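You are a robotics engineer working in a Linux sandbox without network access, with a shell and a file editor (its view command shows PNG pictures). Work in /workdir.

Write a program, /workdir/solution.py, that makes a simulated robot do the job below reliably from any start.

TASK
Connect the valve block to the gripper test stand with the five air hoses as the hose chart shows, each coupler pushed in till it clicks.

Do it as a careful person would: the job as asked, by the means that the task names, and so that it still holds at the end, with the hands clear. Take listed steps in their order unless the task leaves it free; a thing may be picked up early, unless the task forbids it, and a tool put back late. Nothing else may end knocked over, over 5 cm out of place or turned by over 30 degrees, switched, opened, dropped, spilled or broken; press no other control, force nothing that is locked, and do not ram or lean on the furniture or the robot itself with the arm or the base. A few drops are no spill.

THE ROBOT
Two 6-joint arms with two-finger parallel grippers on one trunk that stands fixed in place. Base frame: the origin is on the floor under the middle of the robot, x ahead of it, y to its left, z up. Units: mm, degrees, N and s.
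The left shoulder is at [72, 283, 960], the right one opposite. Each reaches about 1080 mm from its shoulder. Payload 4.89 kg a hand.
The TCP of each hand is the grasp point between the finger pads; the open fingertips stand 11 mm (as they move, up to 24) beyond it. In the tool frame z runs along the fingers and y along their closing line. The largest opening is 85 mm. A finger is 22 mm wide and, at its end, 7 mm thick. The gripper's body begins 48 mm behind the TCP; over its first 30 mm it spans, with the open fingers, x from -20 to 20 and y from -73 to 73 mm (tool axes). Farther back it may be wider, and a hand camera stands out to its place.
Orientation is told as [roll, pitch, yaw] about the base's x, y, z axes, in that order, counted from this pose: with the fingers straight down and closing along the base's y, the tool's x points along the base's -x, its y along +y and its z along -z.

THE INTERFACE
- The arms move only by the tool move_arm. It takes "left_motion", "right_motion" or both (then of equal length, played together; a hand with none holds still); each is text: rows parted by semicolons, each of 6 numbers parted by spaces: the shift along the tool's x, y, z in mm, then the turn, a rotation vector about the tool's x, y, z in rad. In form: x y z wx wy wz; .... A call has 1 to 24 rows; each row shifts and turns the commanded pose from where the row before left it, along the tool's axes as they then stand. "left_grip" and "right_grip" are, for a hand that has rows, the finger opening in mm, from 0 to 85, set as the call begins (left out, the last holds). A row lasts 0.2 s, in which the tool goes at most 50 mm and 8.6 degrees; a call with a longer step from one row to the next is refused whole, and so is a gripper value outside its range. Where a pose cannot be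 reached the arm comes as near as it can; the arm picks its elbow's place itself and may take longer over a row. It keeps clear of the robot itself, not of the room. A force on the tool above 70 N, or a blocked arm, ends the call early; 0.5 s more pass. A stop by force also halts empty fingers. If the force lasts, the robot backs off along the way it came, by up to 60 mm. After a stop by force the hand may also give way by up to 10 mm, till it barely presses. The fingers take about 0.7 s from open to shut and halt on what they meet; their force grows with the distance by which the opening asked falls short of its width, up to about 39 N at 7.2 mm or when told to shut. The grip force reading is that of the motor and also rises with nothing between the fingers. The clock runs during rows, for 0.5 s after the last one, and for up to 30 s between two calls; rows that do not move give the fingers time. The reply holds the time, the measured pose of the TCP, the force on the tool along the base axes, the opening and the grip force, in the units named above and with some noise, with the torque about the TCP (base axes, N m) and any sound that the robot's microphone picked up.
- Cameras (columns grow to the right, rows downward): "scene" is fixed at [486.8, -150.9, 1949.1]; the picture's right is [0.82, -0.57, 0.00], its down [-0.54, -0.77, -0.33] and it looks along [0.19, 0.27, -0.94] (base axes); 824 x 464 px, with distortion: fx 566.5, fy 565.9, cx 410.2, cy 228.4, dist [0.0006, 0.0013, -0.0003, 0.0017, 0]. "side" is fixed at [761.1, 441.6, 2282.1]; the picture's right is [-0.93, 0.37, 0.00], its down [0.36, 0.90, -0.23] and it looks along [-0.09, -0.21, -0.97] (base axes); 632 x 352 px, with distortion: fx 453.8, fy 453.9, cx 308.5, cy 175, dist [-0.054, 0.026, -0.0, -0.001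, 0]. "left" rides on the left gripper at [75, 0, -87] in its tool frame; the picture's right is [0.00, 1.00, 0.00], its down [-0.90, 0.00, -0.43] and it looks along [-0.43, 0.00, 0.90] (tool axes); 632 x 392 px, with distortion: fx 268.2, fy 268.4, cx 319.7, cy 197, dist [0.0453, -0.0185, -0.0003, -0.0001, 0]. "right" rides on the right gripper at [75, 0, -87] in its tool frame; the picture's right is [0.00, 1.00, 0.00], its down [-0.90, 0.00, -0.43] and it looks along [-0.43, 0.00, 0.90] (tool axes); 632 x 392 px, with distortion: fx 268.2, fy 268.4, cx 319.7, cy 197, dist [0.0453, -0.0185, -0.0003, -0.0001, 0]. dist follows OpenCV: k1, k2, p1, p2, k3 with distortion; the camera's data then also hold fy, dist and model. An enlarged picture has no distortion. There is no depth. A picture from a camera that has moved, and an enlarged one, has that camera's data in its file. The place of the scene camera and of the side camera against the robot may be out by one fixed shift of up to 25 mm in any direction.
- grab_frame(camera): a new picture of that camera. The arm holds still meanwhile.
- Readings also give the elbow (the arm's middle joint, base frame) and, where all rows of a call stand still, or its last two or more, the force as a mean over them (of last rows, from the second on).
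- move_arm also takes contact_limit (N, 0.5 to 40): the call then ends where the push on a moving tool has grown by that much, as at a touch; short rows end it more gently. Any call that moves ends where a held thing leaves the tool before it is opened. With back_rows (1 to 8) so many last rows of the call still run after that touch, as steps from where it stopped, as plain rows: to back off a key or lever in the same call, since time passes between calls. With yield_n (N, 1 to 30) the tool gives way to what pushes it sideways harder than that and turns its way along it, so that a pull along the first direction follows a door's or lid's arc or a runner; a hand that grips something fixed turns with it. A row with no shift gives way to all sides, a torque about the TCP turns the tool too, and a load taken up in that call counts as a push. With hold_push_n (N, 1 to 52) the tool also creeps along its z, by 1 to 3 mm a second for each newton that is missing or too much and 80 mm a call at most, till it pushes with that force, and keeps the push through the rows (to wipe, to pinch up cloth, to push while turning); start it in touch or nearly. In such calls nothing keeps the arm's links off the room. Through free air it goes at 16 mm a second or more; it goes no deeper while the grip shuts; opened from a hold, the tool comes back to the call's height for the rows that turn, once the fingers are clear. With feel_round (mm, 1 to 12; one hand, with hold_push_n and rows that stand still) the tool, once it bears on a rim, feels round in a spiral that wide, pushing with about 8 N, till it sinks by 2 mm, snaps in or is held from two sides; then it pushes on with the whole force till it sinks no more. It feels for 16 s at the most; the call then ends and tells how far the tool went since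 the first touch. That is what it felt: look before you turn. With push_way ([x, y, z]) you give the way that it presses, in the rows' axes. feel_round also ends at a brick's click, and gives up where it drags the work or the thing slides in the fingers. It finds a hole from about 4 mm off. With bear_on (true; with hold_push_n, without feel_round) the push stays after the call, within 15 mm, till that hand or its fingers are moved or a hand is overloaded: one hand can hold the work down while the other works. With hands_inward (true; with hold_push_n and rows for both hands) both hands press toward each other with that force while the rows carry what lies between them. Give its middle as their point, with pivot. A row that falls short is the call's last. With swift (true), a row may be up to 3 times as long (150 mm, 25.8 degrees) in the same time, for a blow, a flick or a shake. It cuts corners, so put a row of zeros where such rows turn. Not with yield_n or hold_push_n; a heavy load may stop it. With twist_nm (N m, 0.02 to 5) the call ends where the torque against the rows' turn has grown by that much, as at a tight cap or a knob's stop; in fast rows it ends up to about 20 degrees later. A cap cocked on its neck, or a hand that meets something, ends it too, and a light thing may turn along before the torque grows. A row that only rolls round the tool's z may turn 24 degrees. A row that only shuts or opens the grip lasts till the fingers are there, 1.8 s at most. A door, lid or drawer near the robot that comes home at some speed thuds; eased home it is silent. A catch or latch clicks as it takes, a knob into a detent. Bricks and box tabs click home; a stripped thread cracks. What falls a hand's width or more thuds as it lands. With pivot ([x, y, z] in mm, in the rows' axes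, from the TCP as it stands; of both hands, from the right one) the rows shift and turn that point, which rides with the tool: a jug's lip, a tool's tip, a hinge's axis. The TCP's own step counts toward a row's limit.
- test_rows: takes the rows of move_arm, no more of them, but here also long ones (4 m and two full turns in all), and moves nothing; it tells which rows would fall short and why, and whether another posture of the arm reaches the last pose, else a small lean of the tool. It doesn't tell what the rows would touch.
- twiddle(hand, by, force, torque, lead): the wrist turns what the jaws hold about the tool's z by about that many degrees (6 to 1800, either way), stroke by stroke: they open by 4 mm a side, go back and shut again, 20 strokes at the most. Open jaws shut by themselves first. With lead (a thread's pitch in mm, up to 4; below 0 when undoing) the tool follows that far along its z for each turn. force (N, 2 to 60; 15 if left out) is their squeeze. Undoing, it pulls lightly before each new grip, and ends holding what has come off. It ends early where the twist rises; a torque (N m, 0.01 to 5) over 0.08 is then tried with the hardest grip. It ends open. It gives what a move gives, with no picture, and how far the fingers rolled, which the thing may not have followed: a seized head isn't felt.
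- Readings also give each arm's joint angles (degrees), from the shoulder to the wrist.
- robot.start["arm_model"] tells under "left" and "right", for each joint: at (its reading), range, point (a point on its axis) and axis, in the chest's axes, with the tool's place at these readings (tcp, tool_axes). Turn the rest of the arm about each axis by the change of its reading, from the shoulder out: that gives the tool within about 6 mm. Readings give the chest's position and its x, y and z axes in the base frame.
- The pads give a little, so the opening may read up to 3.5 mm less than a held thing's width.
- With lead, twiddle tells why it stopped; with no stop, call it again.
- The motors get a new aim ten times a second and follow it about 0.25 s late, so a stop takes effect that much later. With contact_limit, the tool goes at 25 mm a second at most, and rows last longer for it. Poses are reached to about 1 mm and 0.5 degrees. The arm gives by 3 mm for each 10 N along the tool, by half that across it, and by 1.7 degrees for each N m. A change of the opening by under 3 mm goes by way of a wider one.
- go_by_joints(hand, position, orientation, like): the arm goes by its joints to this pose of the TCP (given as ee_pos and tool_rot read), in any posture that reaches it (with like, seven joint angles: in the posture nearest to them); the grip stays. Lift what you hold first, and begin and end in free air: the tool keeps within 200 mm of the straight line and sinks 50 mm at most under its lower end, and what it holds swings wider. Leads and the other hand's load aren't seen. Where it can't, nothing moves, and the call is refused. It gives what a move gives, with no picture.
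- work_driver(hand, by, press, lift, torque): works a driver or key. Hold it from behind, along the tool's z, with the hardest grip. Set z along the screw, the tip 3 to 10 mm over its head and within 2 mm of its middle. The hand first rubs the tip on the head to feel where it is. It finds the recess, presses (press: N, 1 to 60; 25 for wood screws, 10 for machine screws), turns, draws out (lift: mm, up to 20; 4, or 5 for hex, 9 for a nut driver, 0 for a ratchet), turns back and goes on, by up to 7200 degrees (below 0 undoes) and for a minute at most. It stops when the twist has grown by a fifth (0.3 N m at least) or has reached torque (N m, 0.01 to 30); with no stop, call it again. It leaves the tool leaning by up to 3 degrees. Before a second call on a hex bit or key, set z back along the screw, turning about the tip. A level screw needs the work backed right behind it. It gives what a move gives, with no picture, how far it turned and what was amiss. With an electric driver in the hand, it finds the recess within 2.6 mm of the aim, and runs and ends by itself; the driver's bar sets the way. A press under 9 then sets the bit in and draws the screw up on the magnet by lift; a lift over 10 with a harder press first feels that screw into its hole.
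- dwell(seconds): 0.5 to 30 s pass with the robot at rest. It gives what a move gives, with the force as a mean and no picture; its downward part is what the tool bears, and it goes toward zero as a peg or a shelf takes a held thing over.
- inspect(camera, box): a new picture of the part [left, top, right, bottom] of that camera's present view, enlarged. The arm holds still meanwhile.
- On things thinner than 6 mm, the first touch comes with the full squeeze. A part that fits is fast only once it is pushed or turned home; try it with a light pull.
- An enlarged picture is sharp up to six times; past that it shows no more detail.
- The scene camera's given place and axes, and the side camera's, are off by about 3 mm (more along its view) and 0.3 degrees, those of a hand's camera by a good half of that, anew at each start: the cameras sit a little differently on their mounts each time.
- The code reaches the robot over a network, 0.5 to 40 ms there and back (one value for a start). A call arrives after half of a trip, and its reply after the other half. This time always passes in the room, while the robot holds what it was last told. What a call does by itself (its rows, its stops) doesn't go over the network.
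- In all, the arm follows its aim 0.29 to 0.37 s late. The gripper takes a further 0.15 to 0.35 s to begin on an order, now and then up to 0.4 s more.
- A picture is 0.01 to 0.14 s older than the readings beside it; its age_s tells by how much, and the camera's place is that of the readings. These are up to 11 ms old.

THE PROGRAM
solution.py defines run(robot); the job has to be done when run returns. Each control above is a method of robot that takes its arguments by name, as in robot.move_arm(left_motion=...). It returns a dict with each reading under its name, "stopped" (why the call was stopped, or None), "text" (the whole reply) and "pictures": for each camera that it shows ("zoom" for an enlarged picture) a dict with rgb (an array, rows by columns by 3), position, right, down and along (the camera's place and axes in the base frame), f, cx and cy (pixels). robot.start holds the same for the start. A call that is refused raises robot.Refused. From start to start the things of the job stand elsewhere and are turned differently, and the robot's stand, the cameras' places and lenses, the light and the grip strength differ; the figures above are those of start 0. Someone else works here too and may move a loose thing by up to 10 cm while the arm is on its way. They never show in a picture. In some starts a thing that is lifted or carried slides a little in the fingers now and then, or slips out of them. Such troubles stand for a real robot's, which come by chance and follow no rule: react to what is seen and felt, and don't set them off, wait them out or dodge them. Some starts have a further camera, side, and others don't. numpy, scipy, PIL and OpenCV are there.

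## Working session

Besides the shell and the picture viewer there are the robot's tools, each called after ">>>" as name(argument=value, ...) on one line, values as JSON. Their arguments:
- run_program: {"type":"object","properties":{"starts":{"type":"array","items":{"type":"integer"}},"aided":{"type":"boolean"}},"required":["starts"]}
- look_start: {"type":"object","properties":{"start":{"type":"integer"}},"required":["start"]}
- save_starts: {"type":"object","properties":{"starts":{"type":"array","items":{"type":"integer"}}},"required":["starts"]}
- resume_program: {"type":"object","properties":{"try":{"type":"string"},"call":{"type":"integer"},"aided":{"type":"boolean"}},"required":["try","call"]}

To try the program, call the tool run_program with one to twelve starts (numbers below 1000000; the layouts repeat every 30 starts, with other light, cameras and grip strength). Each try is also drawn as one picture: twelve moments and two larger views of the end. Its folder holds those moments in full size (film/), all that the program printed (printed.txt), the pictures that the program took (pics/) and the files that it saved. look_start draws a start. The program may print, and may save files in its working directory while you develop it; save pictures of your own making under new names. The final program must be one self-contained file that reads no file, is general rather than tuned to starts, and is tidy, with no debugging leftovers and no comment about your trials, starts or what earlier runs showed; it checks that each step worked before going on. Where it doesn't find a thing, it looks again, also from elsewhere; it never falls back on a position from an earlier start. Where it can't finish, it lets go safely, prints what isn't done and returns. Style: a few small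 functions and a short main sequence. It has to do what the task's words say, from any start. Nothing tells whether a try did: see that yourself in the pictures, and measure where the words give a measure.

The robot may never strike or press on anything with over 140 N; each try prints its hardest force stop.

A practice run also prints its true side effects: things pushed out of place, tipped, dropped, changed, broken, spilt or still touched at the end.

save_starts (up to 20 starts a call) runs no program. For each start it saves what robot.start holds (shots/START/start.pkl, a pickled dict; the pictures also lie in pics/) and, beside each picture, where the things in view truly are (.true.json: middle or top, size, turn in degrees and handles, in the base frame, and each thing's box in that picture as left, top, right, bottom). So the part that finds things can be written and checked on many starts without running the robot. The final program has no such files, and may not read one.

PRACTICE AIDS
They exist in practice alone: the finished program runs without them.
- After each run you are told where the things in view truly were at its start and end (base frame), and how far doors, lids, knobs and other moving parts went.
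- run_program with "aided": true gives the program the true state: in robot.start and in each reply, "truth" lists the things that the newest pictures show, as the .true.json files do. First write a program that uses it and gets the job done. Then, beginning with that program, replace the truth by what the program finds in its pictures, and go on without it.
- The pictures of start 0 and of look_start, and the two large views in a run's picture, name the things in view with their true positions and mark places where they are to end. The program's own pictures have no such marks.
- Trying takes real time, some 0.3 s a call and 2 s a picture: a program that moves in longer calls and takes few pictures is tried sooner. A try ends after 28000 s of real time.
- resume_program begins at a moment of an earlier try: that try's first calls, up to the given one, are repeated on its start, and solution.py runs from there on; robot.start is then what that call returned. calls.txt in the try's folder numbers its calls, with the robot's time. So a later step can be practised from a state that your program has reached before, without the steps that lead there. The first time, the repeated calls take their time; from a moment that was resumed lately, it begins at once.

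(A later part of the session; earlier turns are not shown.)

>>> run_program(starts=[231,261,291,321,224,206,236,219,229,221,209,232])

```text
start 231: the program ran to its end; ended at 749 s after 340 calls; force stops 0; side effects: none; picture: runs/029_start231/film.png
truly, at the start (base frame, mm): green air hose middle [600.0, 340.0, 863.0]; green coupler middle [690.0, 438.0, 866.0], turned -58.0 degrees; green coupler middle [728.0, 376.0, 866.0], turned -58.0 degrees; red air hose middle [541.0, 197.0, 863.0]; red coupler middle [671.0, 227.0, 866.0], turned -93.0 degrees; red coupler middle [668.0, 156.0, 866.0], turned -93.0 degrees; black air hose middle [557.0, 36.0, 863.0]; black coupler middle [689.0, 70.0, 866.0], turned -90.0 degrees; black coupler middle [679.0, 10.0, 866.0], turned -83.0 degrees; blue air hose middle [580.0, -48.0, 864.0]; blue coupler middle [711.0, -68.0, 866.0], turned -114.0 degrees; blue coupler middle [682.0, -133.0, 866.0], turned -116.0 degrees; yellow air hose middle [559.0, -272.0, 863.0]; yellow coupler middle [685.0, -230.0, 866.0], turned -87.0 degrees; yellow coupler middle [689.0, -302.0, 866.0], turned -87.0 degrees
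truly, at the end (base frame, mm): green air hose middle [684.0, 27.0, 889.0]; green coupler middle [782.0, 170.0, 910.0], turned -90.0 degrees; green coupler middle [782.0, -140.0, 910.0], turned -90.0 degrees; red air hose middle [683.0, 137.0, 884.0]; red coupler middle [782.0, 290.0, 910.0], turned -90.0 degrees; red coupler middle [782.0, -20.0, 910.0], turned -90.0 degrees; black air hose middle [702.0, 72.0, 891.0]; black coupler middle [782.0, 130.0, 910.0], turned -90.0 degrees; black coupler middle [781.0, -59.0, 910.0], turned -93.0 degrees; blue air hose middle [694.0, 103.0, 899.0]; blue coupler middle [781.0, 249.0, 909.0], turned 95.0 degrees; blue coupler middle [782.0, 20.0, 910.0], turned -90.0 degrees; yellow air hose middle [682.0, 56.0, 885.0]; yellow coupler middle [782.0, 210.0, 910.0], turned -90.0 degrees; yellow coupler middle [782.0, -100.0, 910.0], turned -90.0 degrees; beige lamp supply middle [690.0, -480.0, 1015.0], turned -90.0 degrees
All five hoses are connected as the chart shows.

start 261: the program ran to its end; ended at 751 s after 338 calls; force stops 0; side effects: none; picture: runs/029_start261/film.png
truly, at the start (base frame, mm): green air hose middle [600.0, 340.0, 863.0]; green coupler middle [690.0, 437.0, 866.0], turned -58.0 degrees; green coupler middle [728.0, 376.0, 866.0], turned -58.0 degrees; red air hose middle [541.0, 197.0, 863.0]; red coupler middle [671.0, 227.0, 866.0], turned -93.0 degrees; red coupler middle [668.0, 155.0, 866.0], turned -93.0 degrees; black air hose middle [557.0, 36.0, 863.0]; black coupler middle [689.0, 70.0, 866.0], turned -90.0 degrees; black coupler middle [679.0, 10.0, 866.0], turned -83.0 degrees; blue air hose middle [580.0, -48.0, 864.0]; blue coupler middle [711.0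, -68.0, 866.0], turned -114.0 degrees; blue coupler middle [682.0, -133.0, 866.0], turned -116.0 degrees; yellow air hose middle [559.0, -272.0, 863.0]; yellow coupler middle [685.0, -230.0, 866.0], turned -87.0 degrees; yellow coupler middle [688.0, -302.0, 866.0], turned -87.0 degrees
truly, at the end (base frame, mm): green air hose middle [684.0, 31.0, 895.0]; green coupler middle [782.0, 170.0, 910.0], turned -90.0 degrees; green coupler middle [782.0, -140.0, 910.0], turned -90.0 degrees; red air hose middle [683.0, 134.0, 884.0]; red coupler middle [782.0, 290.0, 910.0], turned -90.0 degrees; red coupler middle [782.0, -20.0, 910.0], turned -90.0 degrees; black air hose middle [702.0, 80.0, 892.0]; black coupler middle [782.0, 130.0, 910.0], turned -90.0 degrees; black coupler middle [781.0, -59.0, 910.0], turned -93.0 degrees; blue air hose middle [696.0, 120.0, 900.0]; blue coupler middle [782.0, 250.0, 910.0], turned 91.0 degrees; blue coupler middle [782.0, 20.0, 910.0], turned -90.0 degrees; yellow air hose middle [681.0, 58.0, 890.0]; yellow coupler middle [782.0, 210.0, 910.0], turned -90.0 degrees; yellow coupler middle [782.0, -100.0, 910.0], turned -90.0 degrees; beige lamp supply middle [690.0, -480.0, 1015.0], turned -90.0 degrees
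All five hoses are connected as the chart shows.

start 291: the program ran to its end; ended at 800 s after 369 calls; force stops 0; side effects: none; picture: runs/029_start291/film.png
truly, at the start (base frame, mm): green air hose middle [600.0, 340.0, 863.0]; green coupler middle [690.0, 438.0, 866.0], turned -58.0 degrees; green coupler middle [728.0, 376.0, 866.0], turned -58.0 degrees; red air hose middle [541.0, 197.0, 863.0]; red coupler middle [671.0, 227.0, 866.0], turned -93.0 degrees; red coupler middle [668.0, 156.0, 866.0], turned -93.0 degrees; black air hose middle [557.0, 36.0, 863.0]; black coupler middle [689.0, 70.0, 866.0], turned -90.0 degrees; black coupler middle [679.0, 10.0, 866.0], turned -83.0 degrees; blue air hose middle [580.0, -48.0, 864.0]; blue coupler middle [711.0, -68.0, 866.0], turned -114.0 degrees; blue coupler middle [682.0, -133.0, 866.0], turned -116.0 degrees; yellow air hose middle [559.0, -272.0, 863.0]; yellow coupler middle [685.0, -230.0, 866.0], turned -87.0 degrees; yellow coupler middle [689.0, -302.0, 866.0], turned -87.0 degrees
truly, at the end (base frame, mm): green air hose middle [683.0, 27.0, 889.0]; green coupler middle [782.0, 170.0, 910.0], turned -90.0 degrees; green coupler middle [782.0, -140.0, 910.0], turned -90.0 degrees; red air hose middle [683.0, 137.0, 884.0]; red coupler middle [782.0, 290.0, 910.0], turned -90.0 degrees; red coupler middle [782.0, -20.0, 910.0], turned -90.0 degrees; black air hose middle [700.0, 73.0, 891.0]; black coupler middle [782.0, 130.0, 910.0], turned -90.0 degrees; black coupler middle [782.0, -59.0, 910.0], turned -92.0 degrees; blue air hose middle [692.0, 101.0, 900.0]; blue coupler middle [781.0, 249.0, 909.0], turned 95.0 degrees; blue coupler middle [782.0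, 20.0, 910.0], turned -90.0 degrees; yellow air hose middle [682.0, 57.0, 886.0]; yellow coupler middle [782.0, 210.0, 910.0], turned -90.0 degrees; yellow coupler middle [782.0, -100.0, 910.0], turned -90.0 degrees; beige lamp supply middle [690.0, -480.0, 1015.0], turned -90.0 degrees
All five hoses are connected as the chart shows.

start 321: the program ran to its end; ended at 768 s after 359 calls; force stops 0; side effects: none; picture: runs/029_start321/film.png
truly, at the start (base frame, mm): green air hose middle [600.0, 340.0, 863.0]; green coupler middle [690.0, 437.0, 866.0], turned -58.0 degrees; green coupler middle [728.0, 376.0, 866.0], turned -58.0 degrees; red air hose middle [541.0, 197.0, 863.0]; red coupler middle [671.0, 227.0, 866.0], turned -93.0 degrees; red coupler middle [668.0, 155.0, 866.0], turned -93.0 degrees; black air hose middle [557.0, 36.0, 863.0]; black coupler middle [689.0, 70.0, 866.0], turned -90.0 degrees; black coupler middle [679.0, 10.0, 866.0], turned -83.0 degrees; blue air hose middle [580.0, -48.0, 864.0]; blue coupler middle [711.0, -68.0, 866.0], turned -114.0 degrees; blue coupler middle [682.0, -133.0, 866.0], turned -116.0 degrees; yellow air hose middle [559.0, -272.0, 863.0]; yellow coupler middle [685.0, -230.0, 866.0], turned -87.0 degrees; yellow coupler middle [688.0, -302.0, 866.0], turned -87.0 degrees
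truly, at the end (base frame, mm): green air hose middle [684.0, 28.0, 889.0]; green coupler middle [782.0, 170.0, 910.0], turned -90.0 degrees; green coupler middle [782.0, -140.0, 910.0], turned -90.0 degrees; red air hose middle [684.0, 139.0, 884.0]; red coupler middle [782.0, 290.0, 910.0], turned -90.0 degrees; red coupler middle [782.0, -20.0, 910.0], turned -90.0 degrees; black air hose middle [707.0, 72.0, 892.0]; black coupler middle [782.0, 130.0, 910.0], turned -90.0 degrees; black coupler middle [781.0, -59.0, 910.0], turned -93.0 degrees; blue air hose middle [697.0, 103.0, 897.0]; blue coupler middle [781.0, 249.0, 909.0], turned 95.0 degrees; blue coupler middle [782.0, 20.0, 910.0], turned -90.0 degrees; yellow air hose middle [682.0, 56.0, 885.0]; yellow coupler middle [782.0, 210.0, 910.0], turned -90.0 degrees; yellow coupler middle [782.0, -100.0, 910.0], turned -90.0 degrees; beige lamp supply middle [690.0, -480.0, 1015.0], turned -90.0 degrees
All five hoses are connected as the chart shows.

start 224: the program ran to its end; ended at 833 s after 378 calls; force stops 0; side effects: none; picture: runs/029_start224/film.png
truly, at the start (base frame, mm): green air hose middle [744.0, 387.0, 863.0]; green coupler middle [864.0, 444.0, 866.0], turned -80.0 degrees; green coupler middle [876.0, 373.0, 866.0], turned -80.0 degrees; red air hose middle [642.0, 176.0, 864.0]; red coupler middle [765.0, 223.0, 866.0], turned -84.0 degrees; red coupler middle [773.0, 152.0, 866.0], turned -84.0 degrees; black air hose middle [597.0, 131.0, 863.0]; black coupler middle [725.0, 98.0, 866.0], turned -120.0 degrees; black coupler middle [690.0, 35.0, 866.0], turned -119.0 degrees; blue air hose middle [675.0, -57.0, 863.0]; blue coupler middle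 [789.0, 12.0, 866.0], turned -74.0 degrees; blue coupler middle [808.0, -57.0, 866.0], turned -74.0 degrees; yellow air hose middle [562.0, -180.0, 863.0]; yellow coupler middle [693.0, -201.0, 866.0], turned -115.0 degrees; yellow coupler middle [663.0, -267.0, 866.0], turned -115.0 degrees
truly, at the end (base frame, mm): green air hose middle [730.0, 16.0, 890.0]; green coupler middle [832.0, 170.0, 910.0], turned -90.0 degrees; green coupler middle [832.0, -140.0, 910.0], turned -90.0 degrees; red air hose middle [747.0, 133.0, 885.0]; red coupler middle [832.0, 290.0, 910.0], turned -90.0 degrees; red coupler middle [832.0, -20.0, 910.0], turned -90.0 degrees; black air hose middle [733.0, 44.0, 880.0]; black coupler middle [831.0, 129.0, 909.0], turned -88.0 degrees; black coupler middle [831.0, -60.0, 910.0], turned -91.0 degrees; blue air hose middle [724.0, 108.0, 885.0]; blue coupler middle [832.0, 250.0, 910.0], turned -90.0 degrees; blue coupler middle [832.0, 20.0, 909.0], turned -91.0 degrees; yellow air hose middle [731.0, 54.0, 888.0]; yellow coupler middle [832.0, 210.0, 910.0], turned -90.0 degrees; yellow coupler middle [832.0, -100.0, 910.0], turned -90.0 degrees
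All five hoses are connected as the chart shows.

start 206: the program ran to its end; ended at 703 s after 335 calls; force stops 0; side effects: none; picture: runs/029_start206/film.png
truly, at the start (base frame, mm): green air hose middle [602.0, 347.0, 863.0]; green coupler middle [730.0, 387.0, 866.0], turned -88.0 degrees; green coupler middle [732.0, 315.0, 866.0], turned -88.0 degrees; red air hose middle [617.0, 157.0, 863.0]; red coupler middle [735.0, 218.0, 866.0], turned -79.0 degrees; red coupler middle [750.0, 148.0, 866.0], turned -79.0 degrees; black air hose middle [541.0, 135.0, 863.0]; black coupler middle [672.0, 162.0, 866.0], turned -95.0 degrees; black coupler middle [666.0, 88.0, 866.0], turned -94.0 degrees; blue air hose middle [617.0, 59.0, 864.0]; blue coupler middle [745.0, 87.0, 866.0], turned -93.0 degrees; blue coupler middle [741.0, 15.0, 866.0], turned -93.0 degrees; yellow air hose middle [672.0, -163.0, 863.0]; yellow coupler middle [803.0, -137.0, 866.0], turned -95.0 degrees; yellow coupler middle [797.0, -209.0, 866.0], turned -95.0 degrees; beige lamp supply middle [740.0, -480.0, 1015.0], turned -90.0 degrees
truly, at the end (base frame, mm): green air hose middle [730.0, 16.0, 892.0]; green coupler middle [832.0, 170.0, 910.0], turned -90.0 degrees; green coupler middle [832.0, -140.0, 910.0], turned -90.0 degrees; red air hose middle [731.0, 137.0, 889.0]; red coupler middle [832.0, 290.0, 910.0], turned -90.0 degrees; red coupler middle [831.0, -20.0, 911.0], turned -91.0 degrees; black air hose middle [713.0, 39.0, 882.0]; black coupler middle [832.0, 130.0, 910.0], turned -90.0 degrees; black coupler middle [832.0, -60.0, 910.0], turned -90.0 degrees; blue air hose middle [720.0, 125.0, 885.0]; blue coupler middle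 [832.0, 250.0, 910.0], turned -90.0 degrees; blue coupler middle [832.0, 20.0, 910.0], turned -90.0 degrees; yellow air hose middle [730.0, 54.0, 890.0]; yellow coupler middle [832.0, 210.0, 910.0], turned -90.0 degrees; yellow coupler middle [832.0, -100.0, 910.0], turned -90.0 degrees
All five hoses are connected as the chart shows.

start 236: the program ran to its end; ended at 759 s after 354 calls; force stops 0; side effects: none; picture: runs/029_start236/film.png
truly, at the start (base frame, mm): green air hose middle [602.0, 347.0, 863.0]; green coupler middle [729.0, 387.0, 866.0], turned -88.0 degrees; green coupler middle [732.0, 315.0, 866.0], turned -88.0 degrees; red air hose middle [617.0, 157.0, 863.0]; red coupler middle [735.0, 218.0, 866.0], turned -79.0 degrees; red coupler middle [750.0, 148.0, 866.0], turned -79.0 degrees; black air hose middle [541.0, 135.0, 863.0]; black coupler middle [672.0, 162.0, 866.0], turned -95.0 degrees; black coupler middle [666.0, 88.0, 866.0], turned -93.0 degrees; blue air hose middle [617.0, 59.0, 864.0]; blue coupler middle [745.0, 87.0, 866.0], turned -93.0 degrees; blue coupler middle [741.0, 16.0, 866.0], turned -93.0 degrees; yellow air hose middle [672.0, -163.0, 863.0]; yellow coupler middle [803.0, -137.0, 866.0], turned -95.0 degrees; yellow coupler middle [797.0, -209.0, 866.0], turned -95.0 degrees
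truly, at the end (base frame, mm): green air hose middle [730.0, 16.0, 893.0]; green coupler middle [832.0, 170.0, 910.0], turned -90.0 degrees; green coupler middle [832.0, -140.0, 910.0], turned -90.0 degrees; red air hose middle [731.0, 137.0, 889.0]; red coupler middle [832.0, 290.0, 910.0], turned -90.0 degrees; red coupler middle [832.0, -20.0, 910.0], turned -91.0 degrees; black air hose middle [712.0, 34.0, 883.0]; black coupler middle [832.0, 130.0, 910.0], turned -90.0 degrees; black coupler middle [832.0, -60.0, 910.0], turned -90.0 degrees; blue air hose middle [720.0, 128.0, 885.0]; blue coupler middle [832.0, 250.0, 910.0], turned -90.0 degrees; blue coupler middle [832.0, 20.0, 910.0], turned -90.0 degrees; yellow air hose middle [731.0, 55.0, 887.0]; yellow coupler middle [832.0, 210.0, 910.0], turned -90.0 degrees; yellow coupler middle [832.0, -100.0, 910.0], turned -90.0 degrees
All five hoses are connected as the chart shows.

start 219: the program ran to its end; ended at 313 s after 166 calls; force stops 0; side effects: none; picture: runs/029_start219/film.png
truly, at the start (base frame, mm): green air hose middle [709.0, 412.0, 863.0]; green coupler middle [836.0, 452.0, 866.0], turned -88.0 degrees; green coupler middle [838.0, 380.0, 866.0], turned -88.0 degrees; red air hose middle [623.0, 225.0, 863.0]; red coupler middle [742.0, 284.0, 866.0], turned -79.0 degrees; red coupler middle [756.0, 213.0, 866.0], turned -79.0 degrees; black air hose middle [675.0, 18.0, 863.0]; black coupler middle [800.0, 68.0, 866.0], turned -90.0 degrees; black coupler middle [800.0, -4.0, 866.0], turned -90.0 degrees; blue air hose middle [527.0, 0.0, 862.0]; blue coupler middle [640.0, 72.0, 866.0], turned -73.0 degrees; blue coupler middle [660.0, 3.0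, 866.0], turned -73.0 degrees; yellow air hose middle [666.0, -273.0, 863.0]; yellow coupler middle [747.0, -168.0, 866.0], turned -53.0 degrees; yellow coupler middle [790.0, -225.0, 866.0], turned -53.0 degrees
truly, at the end (base frame, mm): green air hose middle [709.0, 412.0, 863.0]; green coupler middle [836.0, 452.0, 866.0], turned -88.0 degrees; green coupler middle [838.0, 380.0, 866.0], turned -88.0 degrees; red air hose middle [732.0, 135.0, 887.0]; red coupler middle [832.0, 290.0, 910.0], turned -90.0 degrees; red coupler middle [832.0, -20.0, 910.0], turned -90.0 degrees; black air hose middle [711.0, 27.0, 885.0]; black coupler middle [831.0, 129.0, 910.0], turned -87.0 degrees; black coupler middle [831.0, -59.0, 910.0], turned -93.0 degrees; blue air hose middle [502.0, -15.0, 857.0]; blue coupler middle [578.0, 48.0, 866.0], turned -86.0 degrees; blue coupler middle [660.0, 3.0, 866.0], turned -73.0 degrees; yellow air hose middle [666.0, -273.0, 863.0]; yellow coupler middle [747.0, -168.0, 866.0], turned -53.0 degrees; yellow coupler middle [790.0, -225.0, 866.0], turned -53.0 degrees; beige lamp supply middle [740.0, -480.0, 1015.0], turned -90.0 degrees
Stopped, as no hand gets to a place from which to see the table.  Not plugged in: blue at the test stand, blue at the valve block, green at the test stand, green at the valve block, yellow at the test stand, yellow at the valve block.

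start 229: the program ran to its end; ended at 567 s after 275 calls; force stops 0; side effects: none; picture: runs/029_start229/film.png
truly, at the start (base frame, mm): green air hose middle [673.0, 595.0, 859.0]; green coupler middle [798.0, 550.0, 866.0], turned -126.0 degrees; green coupler middle [756.0, 491.0, 866.0], turned -126.0 degrees; red air hose middle [526.0, 246.0, 863.0]; red coupler middle [615.0, 344.0, 866.0], turned -58.0 degrees; red coupler middle [653.0, 283.0, 866.0], turned -58.0 degrees; black air hose middle [517.0, 106.0, 864.0]; black coupler middle [633.0, 176.0, 866.0], turned -72.0 degrees; black coupler middle [647.0, 109.0, 866.0], turned -74.0 degrees; blue air hose middle [486.0, 30.0, 863.0]; blue coupler middle [612.0, 54.0, 866.0], turned -95.0 degrees; blue coupler middle [615.0, -10.0, 866.0], turned -93.0 degrees; yellow air hose middle [668.0, -129.0, 863.0]; yellow coupler middle [798.0, -159.0, 866.0], turned -119.0 degrees; yellow coupler middle [763.0, -222.0, 866.0], turned -119.0 degrees
truly, at the end (base frame, mm): green air hose middle [630.0, 116.0, 892.0]; green coupler middle [732.0, 270.0, 910.0], turned -90.0 degrees; green coupler middle [732.0, -40.0, 910.0], turned -91.0 degrees; red air hose middle [631.0, 235.0, 887.0]; red coupler middle [732.0, 390.0, 910.0], turned -90.0 degrees; red coupler middle [732.0, 80.0, 910.0], turned -90.0 degrees; black air hose middle [622.0, 161.0, 884.0]; black coupler middle [732.0, 230.0, 910.0], turned -90.0 degrees; black coupler middle [732.0, 40.0, 910.0], turned -90.0 degrees; blue air hose middle [618.0, 222.0, 886.0]; blue coupler middle [732.0, 350.0, 910.0], turned -90.0 degrees; blue coupler middle [732.0, 120.0, 910.0], turned -90.0 degrees; yellow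 air hose middle [630.0, 154.0, 891.0]; yellow coupler middle [732.0, 310.0, 910.0], turned -90.0 degrees; yellow coupler middle [732.0, 0.0, 910.0], turned -90.0 degrees; beige lamp supply middle [640.0, -380.0, 1015.0], turned -90.0 degrees
All five hoses are connected as the chart shows.

start 221: the program ran to its end; ended at 630 s after 322 calls; force stops 0; side effects: none; picture: runs/029_start221/film.png
truly, at the start (base frame, mm): green air hose middle [617.0, 485.0, 863.0]; green coupler middle [746.0, 519.0, 866.0], turned -91.0 degrees; green coupler middle [745.0, 447.0, 866.0], turned -91.0 degrees; red air hose middle [664.0, 281.0, 863.0]; red coupler middle [777.0, 352.0, 866.0], turned -73.0 degrees; red coupler middle [797.0, 283.0, 866.0], turned -73.0 degrees; black air hose middle [626.0, 133.0, 863.0]; black coupler middle [747.0, 187.0, 866.0], turned -81.0 degrees; black coupler middle [758.0, 116.0, 866.0], turned -81.0 degrees; blue air hose middle [676.0, -29.0, 863.0]; blue coupler middle [765.0, 70.0, 866.0], turned -58.0 degrees; blue coupler middle [804.0, 9.0, 866.0], turned -58.0 degrees; yellow air hose middle [524.0, -83.0, 861.0]; yellow coupler middle [657.0, -65.0, 866.0], turned -98.0 degrees; yellow coupler middle [645.0, -136.0, 866.0], turned -98.0 degrees
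truly, at the end (base frame, mm): green air hose middle [733.0, 126.0, 888.0]; green coupler middle [832.0, 270.0, 910.0], turned -90.0 degrees; green coupler middle [832.0, -40.0, 910.0], turned -90.0 degrees; red air hose middle [735.0, 226.0, 886.0]; red coupler middle [832.0, 390.0, 910.0], turned -90.0 degrees; red coupler middle [832.0, 80.0, 910.0], turned -90.0 degrees; black air hose middle [719.0, 144.0, 885.0]; black coupler middle [832.0, 230.0, 910.0], turned -90.0 degrees; black coupler middle [832.0, 40.0, 910.0], turned -90.0 degrees; blue air hose middle [724.0, 206.0, 884.0]; blue coupler middle [832.0, 349.0, 910.0], turned -87.0 degrees; blue coupler middle [832.0, 120.0, 910.0], turned -90.0 degrees; yellow air hose middle [731.0, 151.0, 891.0]; yellow coupler middle [832.0, 310.0, 910.0], turned -90.0 degrees; yellow coupler middle [832.0, 0.0, 910.0], turned -90.0 degrees
All five hoses are connected as the chart shows.

start 209: the program ran to its end; ended at 605 s after 292 calls; force stops 0; side effects: none; picture: runs/029_start209/film.png
truly, at the start (base frame, mm): green air hose middle [544.0, 526.0, 863.0]; green coupler middle [676.0, 538.0, 866.0], turned -100.0 degrees; green coupler middle [663.0, 467.0, 866.0], turned -100.0 degrees; red air hose middle [531.0, 297.0, 863.0]; red coupler middle [648.0, 359.0, 866.0], turned -78.0 degrees; red coupler middle [664.0, 289.0, 866.0], turned -78.0 degrees; black air hose middle [473.0, 174.0, 863.0]; black coupler middle [598.0, 218.0, 866.0], turned -86.0 degrees; black coupler middle [603.0, 146.0, 866.0], turned -86.0 degrees; blue air hose middle [578.0, 94.0, 863.0]; blue coupler middle [703.0, 145.0, 866.0], turned -87.0 degrees; blue coupler middle [707.0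, 73.0, 866.0], turned -87.0 degrees; yellow air hose middle [526.0, -154.0, 863.0]; yellow coupler middle [632.0, -74.0, 866.0], turned -69.0 degrees; yellow coupler middle [659.0, -141.0, 866.0], turned -69.0 degrees
truly, at the end (base frame, mm): green air hose middle [630.0, 116.0, 891.0]; green coupler middle [732.0, 270.0, 910.0], turned -90.0 degrees; green coupler middle [732.0, -40.0, 910.0], turned -90.0 degrees; red air hose middle [631.0, 233.0, 888.0]; red coupler middle [732.0, 390.0, 910.0], turned -90.0 degrees; red coupler middle [732.0, 80.0, 910.0], turned -90.0 degrees; black air hose middle [621.0, 163.0, 883.0]; black coupler middle [732.0, 230.0, 910.0], turned -90.0 degrees; black coupler middle [732.0, 40.0, 910.0], turned -90.0 degrees; blue air hose middle [619.0, 221.0, 884.0]; blue coupler middle [732.0, 350.0, 910.0], turned -90.0 degrees; blue coupler middle [732.0, 120.0, 910.0], turned -90.0 degrees; yellow air hose middle [630.0, 154.0, 890.0]; yellow coupler middle [732.0, 310.0, 910.0], turned -90.0 degrees; yellow coupler middle [732.0, 0.0, 910.0], turned -90.0 degrees; beige lamp supply middle [640.0, -380.0, 1015.0], turned -90.0 degrees
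All five hoses are connected as the chart shows.

start 232: the program ran to its end; ended at 996 s after 457 calls; force stops 0; side effects: none; picture: runs/029_start232/film.png
truly, at the start (base frame, mm): green air hose middle [667.0, 349.0, 864.0]; green coupler middle [772.0, 426.0, 866.0], turned -70.0 degrees; green coupler middle [802.0, 360.0, 866.0], turned -69.0 degrees; red air hose middle [613.0, 272.0, 863.0]; red coupler middle [743.0, 254.0, 866.0], turned -109.0 degrees; red coupler middle [718.0, 188.0, 866.0], turned -117.0 degrees; black air hose middle [601.0, 75.0, 863.0]; black coupler middle [733.0, 88.0, 866.0], turned -100.0 degrees; black coupler middle [721.0, 19.0, 866.0], turned -98.0 degrees; blue air hose middle [669.0, -40.0, 863.0]; blue coupler middle [789.0, 18.0, 866.0], turned -76.0 degrees; blue coupler middle [801.0, -52.0, 866.0], turned -80.0 degrees; yellow air hose middle [597.0, -269.0, 863.0]; yellow coupler middle [707.0, -194.0, 866.0], turned -71.0 degrees; yellow coupler middle [730.0, -262.0, 866.0], turned -71.0 degrees
truly, at the end (base frame, mm): green air hose middle [733.0, 30.0, 891.0]; green coupler middle [832.0, 170.0, 910.0], turned -90.0 degrees; green coupler middle [831.0, -139.0, 911.0], turned -94.0 degrees; red air hose middle [730.0, 133.0, 887.0]; red coupler middle [832.0, 290.0, 910.0], turned -90.0 degrees; red coupler middle [830.0, -19.0, 910.0], turned -92.0 degrees; black air hose middle [717.0, 56.0, 880.0]; black coupler middle [832.0, 130.0, 910.0], turned -90.0 degrees; black coupler middle [832.0, -60.0, 910.0], turned -90.0 degrees; blue air hose middle [729.0, 102.0, 887.0]; blue coupler middle [832.0, 250.0, 910.0], turned -89.0 degrees; blue coupler middle [832.0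, 20.0, 910.0], turned -90.0 degrees; yellow air hose middle [730.0, 56.0, 893.0]; yellow coupler middle [832.0, 210.0, 910.0], turned -90.0 degrees; yellow coupler middle [832.0, -100.0, 910.0], turned -90.0 degrees
All five hoses are connected as the chart shows.
```

```bash
cd /workdir; python dev/sm.py 029; tail -42 runs/029_start219/log.txt | cut -c1-260
```

```text
029_start206  K1r0P R1r K1P R0s1s B0P1P Y0s'1s1P'0P R0P1P G1s0P1P | {} | seated 10 0.76 OK
029_start209  K1r0P1P R0s B1h R0P1P B0P1P Y0s1P0P G1s0P1P | {} | seated 10 0.77 OK
029_start219  K0P1P R0P1P B0rc0r!0h!0h'1r'! | {'the fingers met something': 1, 'it does not lie as expected': 1, 'the right hand did not arrive': 1} | seated 0 0 Stopped, as no hand gets to a place from which to see the table.  Not plugged in: blue at the test stand, blue at the valve block, green at the test stand, green at the valve block, yellow at the test stand, yellow at the valve block.
029_start221  B0s1s K0P1P R0P1P B1P0P Y0h0h0r1P0P G1s0P1P | {} | seated 10 0.77 OK
029_start224  B1s K0P1Pf B0s R1r0r B0r R0h0P1r1P B1P'0Po Y0s1P0P G1s0P1P | {} | seated 10 0.74 OK
029_start229  B0s K0P1P R0P1P B0P1P Y0s1P0P G1s0P1P | {} | seated 10 0.8 OK
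029_start231  K0P1P R0P1P B0r1P0r0Pooo!0r0Pfooo Y0s1s1P0P G1s0P1P | {'the coupler did not get into its port': 1} | seated 10 0.79 OK
029_start232  B1s K1r0P1P B0h'0s R0P1P B0r(slip)!0hcc(pop)1P G1h B0h R0r(slip)!0P B0r0P G1s0P1Po Y0s1h1P0P | {'it slipped out of the fingers': 2} | seated 15 0.23 OK
029_start236  K1r0P R1r K1P R0s1s B0P1P Y0s'1s0P1P R0P1r1P G1s0P1P | {} | seated 10 0.76 OK
029_start261  K0P1P R0P1P B0r(slip)!0r!0h'0r0r1P0P Y0s1s1P0P G1s0P1P | {'it slipped out of the fingers': 1, 'it does not lie as expected': 1} | seated 10 0.76 OK
029_start291  K0P1P R0P1P B0r(slip)!0r1P0Pooo!0Pooo!0r0Poo Y0s1s1P0P G1s0P1P | {'it slipped out of the fingers': 1, 'the coupler did not get into its port': 2} | seated 10 0.75 OK
029_start321  K0P1P R0P1P B0r0r1P0r!0h'!_0h!__0s*!0r*0Poo Y0s1s1P0P G1s0P1P | {'it does not lie as expected': 3, 'the fingers met something': 1} | seated 10 0.81 OK
TROUBLE it does not lie as expected
  [134] t=248 l rows=3 {'contact_limit': 4} [678.2, 59.5, 1004.0] [0.0, -0.1, 10.0] f [0.0, -1.2, -0.3] w 19.9 0.2 head pan, tilt: [0.1, 43.9]
  [135] t=250 l rows=7 {'left_grip': 4} [658.5, 58.6, 1225.2] [0.0, 4.7, 0.3] f [-0.94, 0.4, 1.13] w 4.6 0.0 head pan, tilt: [0.1, 43.9]
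  [136] picture 41 left [0, 0, 330, 290]
  [137] picture 42 left [302, 0, 632, 290]
ENDS yellow0:743,-168,39 yellow1:785,-225,39 green0:831,450,2 green1:833,379,3 blue0:644,52,10 blue1:656,2,17
MOVE 7 ('blue', 0) right [605.1  44.8 865.6] 9 behind 40.0 0 0 180 raised 0 to (array([535.1,  44.8, 865.6]), 4, 8) blue yellow green 
  [138] t=256 l rows=11  [348.9, 319.0, 1278.7] [0.1, -0.3, 0.2] f [-0.4, 0.1, 0.3] w 4.6 0.2 head pan, tilt: [0.1, 43.9]
  [139] t=260 r rows=13 {'right_grip': np.float64(14.000000000000004)} [489.0, -214.4, 1131.1] [-0.1, 0.1, 102.2] f [-0.4, 0.0, -1.0] w 13.8 0.0 head pan, tilt: [0.1, 43.9]
  [140] t=263 r rows=13 {'right_grip': np.float64(14.000000000000004)} [604.9, 44.7, 1004.2] [0.0, 0.2, -171.2] f [0.33, 0.46, 0.01] w 13.8 0.1 head pan, tilt: [0.1, 43.9]
  [141] picture 43 right None
   closer [605.1  44.8 865.6] 9 was [605.1  44.8 865.6] 9 room 14.5 was 21.5 gap 25.3
  [142] t=265 r rows=7  [605.6, 45.6, 902.0] [0.0, 0.2, -171.3] f [0.0, -0.1, 0.0] w 13.8 0.1 head pan, tilt: [0.1, 43.9]
  [143] t=266 r rows=2  [605.6, 44.7, 899.2] [0.0, 0.2, -171.3] f [0.2, 0.1, 0.0] w 13.8 0.1 head pan, tilt: [0.1, 43.9]
  [144] t=269 r rows=12 {'contact_limit': 3} [605.5, 44.4, 884.5] [0.0, 0.2, -171.3] f [0.0, -0.5, 1.0] w 13.8 0.0 head pan, tilt: [0.1, 43.9] stopped in row 11 (right hand): the force on the tool changed by as much as was asked; the commanded pose now 
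   down [ 0.4 -0.4  0.9  0.2 -0.2  0. ]
  [145] t=270 r rows=1 {'right_grip': 0} [605.5, 44.4, 884.5] [0.0, 0.2, -171.3] f [-0.04, -0.17, 0.07] w 2.8 38.5 head pan, tilt: [0.1, 43.9]
  [146] t=275 r rows=19 {'contact_limit': 6} [534.6, 44.6, 891.7] [-0.1, 0.0, -176.2] f [-0.21, -0.2, -0.44] w 2.8 38.6 head pan, tilt: [0.1, 43.9]
  [147] t=276 r rows=4 {'contact_limit': 4} [534.7, 44.5, 884.4] [-0.1, 0.0, -176.2] f [0.3, 0.8, 0.3] w 2.8 39.1 head pan, tilt: [0.1, 43.9]
  [148] t=278 r rows=1 {'right_grip': np.float64(34.0)} [534.7, 44.5, 884.5] [-0.1, 0.0, -176.7] f [0.13, 0.1, -0.09] w 33.9 0.1 head pan, tilt: [0.1, 43.9]
  [149] t=281 r rows=13 {'contact_limit': 4} [535.4, 44.7, 945.9] [-0.1, 0.0, -176.7] f [-0.4, -0.2, 0.1] w 33.9 0.0 head pan, tilt: [0.1, 43.9]
  [150] t=284 r rows=13 {'contact_limit': 4} [534.8, 44.7, 1004.7] [-0.1, 0.0, -176.7] f [0.2, 0.0, 0.0] w 33.9 0.1 head pan, tilt: [0.1, 43.9]
  [151] t=290 r rows=24  [348.9, -518.8, 1280.5] [0.2, -0.2, 0.0] f [-0.3, 0.2, -0.1] w 33.9 0.0 head pan, tilt: [0.1, 43.9]
  [152] t=292 l rows=12 {'left_grip': 4} [661.7, 60.7, 1225.0] [0.1, 4.9, 0.2] f [-0.25, -0.28, 0.55] w 4.6 0.2 head pan, tilt: [0.1, 43.9]
  [153] picture 44 left [0, 0, 330, 290]
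  [154] picture 45 left [302, 0, 632, 290]
ENDS yellow0:743,-168,40 yellow1:786,-224,40 green0:831,450,3 green1:834,379,3 blue0:574,47,4 blue1:656,2,17
MOVE 8 ('blue', 1) right [654.6   1.8 865.6] 17 behind 2.0 0 0 0 raised 3.6 to (array([ 745. , -107.3,  865.6]), -42, 64.0) blue yellow green 
  [155] t=298 l rows=11  [348.1, 318.4, 1280.1] [0.0, -0.2, 0.2] f [0.1, 0.9, 0.0] w 4.6 0.0 head pan, tilt: [0.1, 43.9]
  [156] t=303 r rows=23 {'right_grip': 20.0} [503.5, -260.0, 1141.5] [0.3, -0.5, -171.9] f [0.0, 0.0, 0.3] w 19.5 0.0 right hand out of reach, approached as far as the arm can: row 22 (row 22: joint 6 at its end (1 is at the sho head pan, tilt: [0.1, 43.9]
  [157] t=304 r rows=22 {'right_grip': 20.0} [503.4, -260.2, 1141.7] [0.3, -0.4, -171.8] f [-0.2, -0.2, -0.5] w 19.5 0.1 right hand out of reach, approached as far as the arm can: row 1 (row 1: joint 6 at its end (1 is at the shoul head pan, tilt: [0.1, 43.9]
TROUBLE the right hand did not arrive
  [158] t=305 r rows=3 {'contact_limit': 4} [496.3, -260.5, 1141.5] [0.3, -0.4, -171.8] f [0.6, 0.1, 1.0] w 19.5 0.1 head pan, tilt: [0.1, 43.9]
  [159] t=306 r rows=13  [496.2, -262.7, 1141.5] [-0.2, -0.3, -172.3] f [0.7, -1.0, 0.4] w 19.5 0.1 right hand out of reach, approached as far as the arm can: row 1 (row 1: joint 6 at its end (1 is at the shoul head pan, tilt: [0.1, 43.9]
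  [160] t=307 r rows=12  [497.5, -263.6, 1141.6] [-0.2, -0.3, -172.3] f [1.1, 0.1, 0.2] w 19.5 0.0 right hand out of reach, approached as far as the arm can: row 1 (row 1: joint 6 at its end (1 is at the shoul head pan, tilt: [0.1, 43.9]
  [161] t=308 r rows=13  [496.3, -264.4, 1142.7] [-0.2, -0.3, -172.8] f [0.3, 0.1, 0.3] w 19.5 0.1 right hand out of reach, approached as far as the arm can: row 1 (row 1: joint 6 at its end (1 is at the shoul head pan, tilt: [0.1, 43.9]
  [162] t=309 r rows=12  [497.6, -265.3, 1142.6] [-0.7, -0.3, -172.8] f [-0.1, 0.4, 0.4] w 19.5 0.0 right hand out of reach, approached as far as the arm can: row 1 (row 1: joint 6 at its end (1 is at the shoul head pan, tilt: [0.1, 43.9]
  [163] t=310 r rows=14 {'right_grip': 4} [498.1, -266.7, 1143.0] [-0.7, -0.3, -173.3] f [-0.2, 0.7, 0.5] w 3.7 0.1 right hand out of reach, approached as far as the arm can: row 1 (row 1: joint 6 at its end (1 is at the shoul head pan, tilt: [0.1, 43.9]
  [164] t=311 r rows=13 {'right_grip': 4} [497.0, -267.7, 1142.9] [-0.7, -0.3, -173.3] f [-0.5, 0.5, -1.0] w 3.7 0.0 right hand out of reach, approached as far as the arm can: row 1 (row 1: joint 6 at its end (1 is at the shoul head pan, tilt: [0.1, 43.9]
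  [165] t=312 r rows=13  [497.1, -268.6, 1143.8] [-0.7, -0.3, -173.3] f [0.2, 0.5, 0.0] w 3.7 0.0 right hand out of reach, approached as far as the arm can: row 1 (row 1: joint 6 at its end (1 is at the shoul head pan, tilt: [0.1, 43.9]
  [166] t=313 r rows=12  [497.1, -270.0, 1144.1] [-1.2, -0.2, -173.8] f [0.7, -0.1, -0.8] w 3.7 0.0 right hand out of reach, approached as far as the arm can: row 1 (row 1: joint 6 at its end (1 is at the shoul head pan, tilt: [0.1, 43.9]
DONE 4
```

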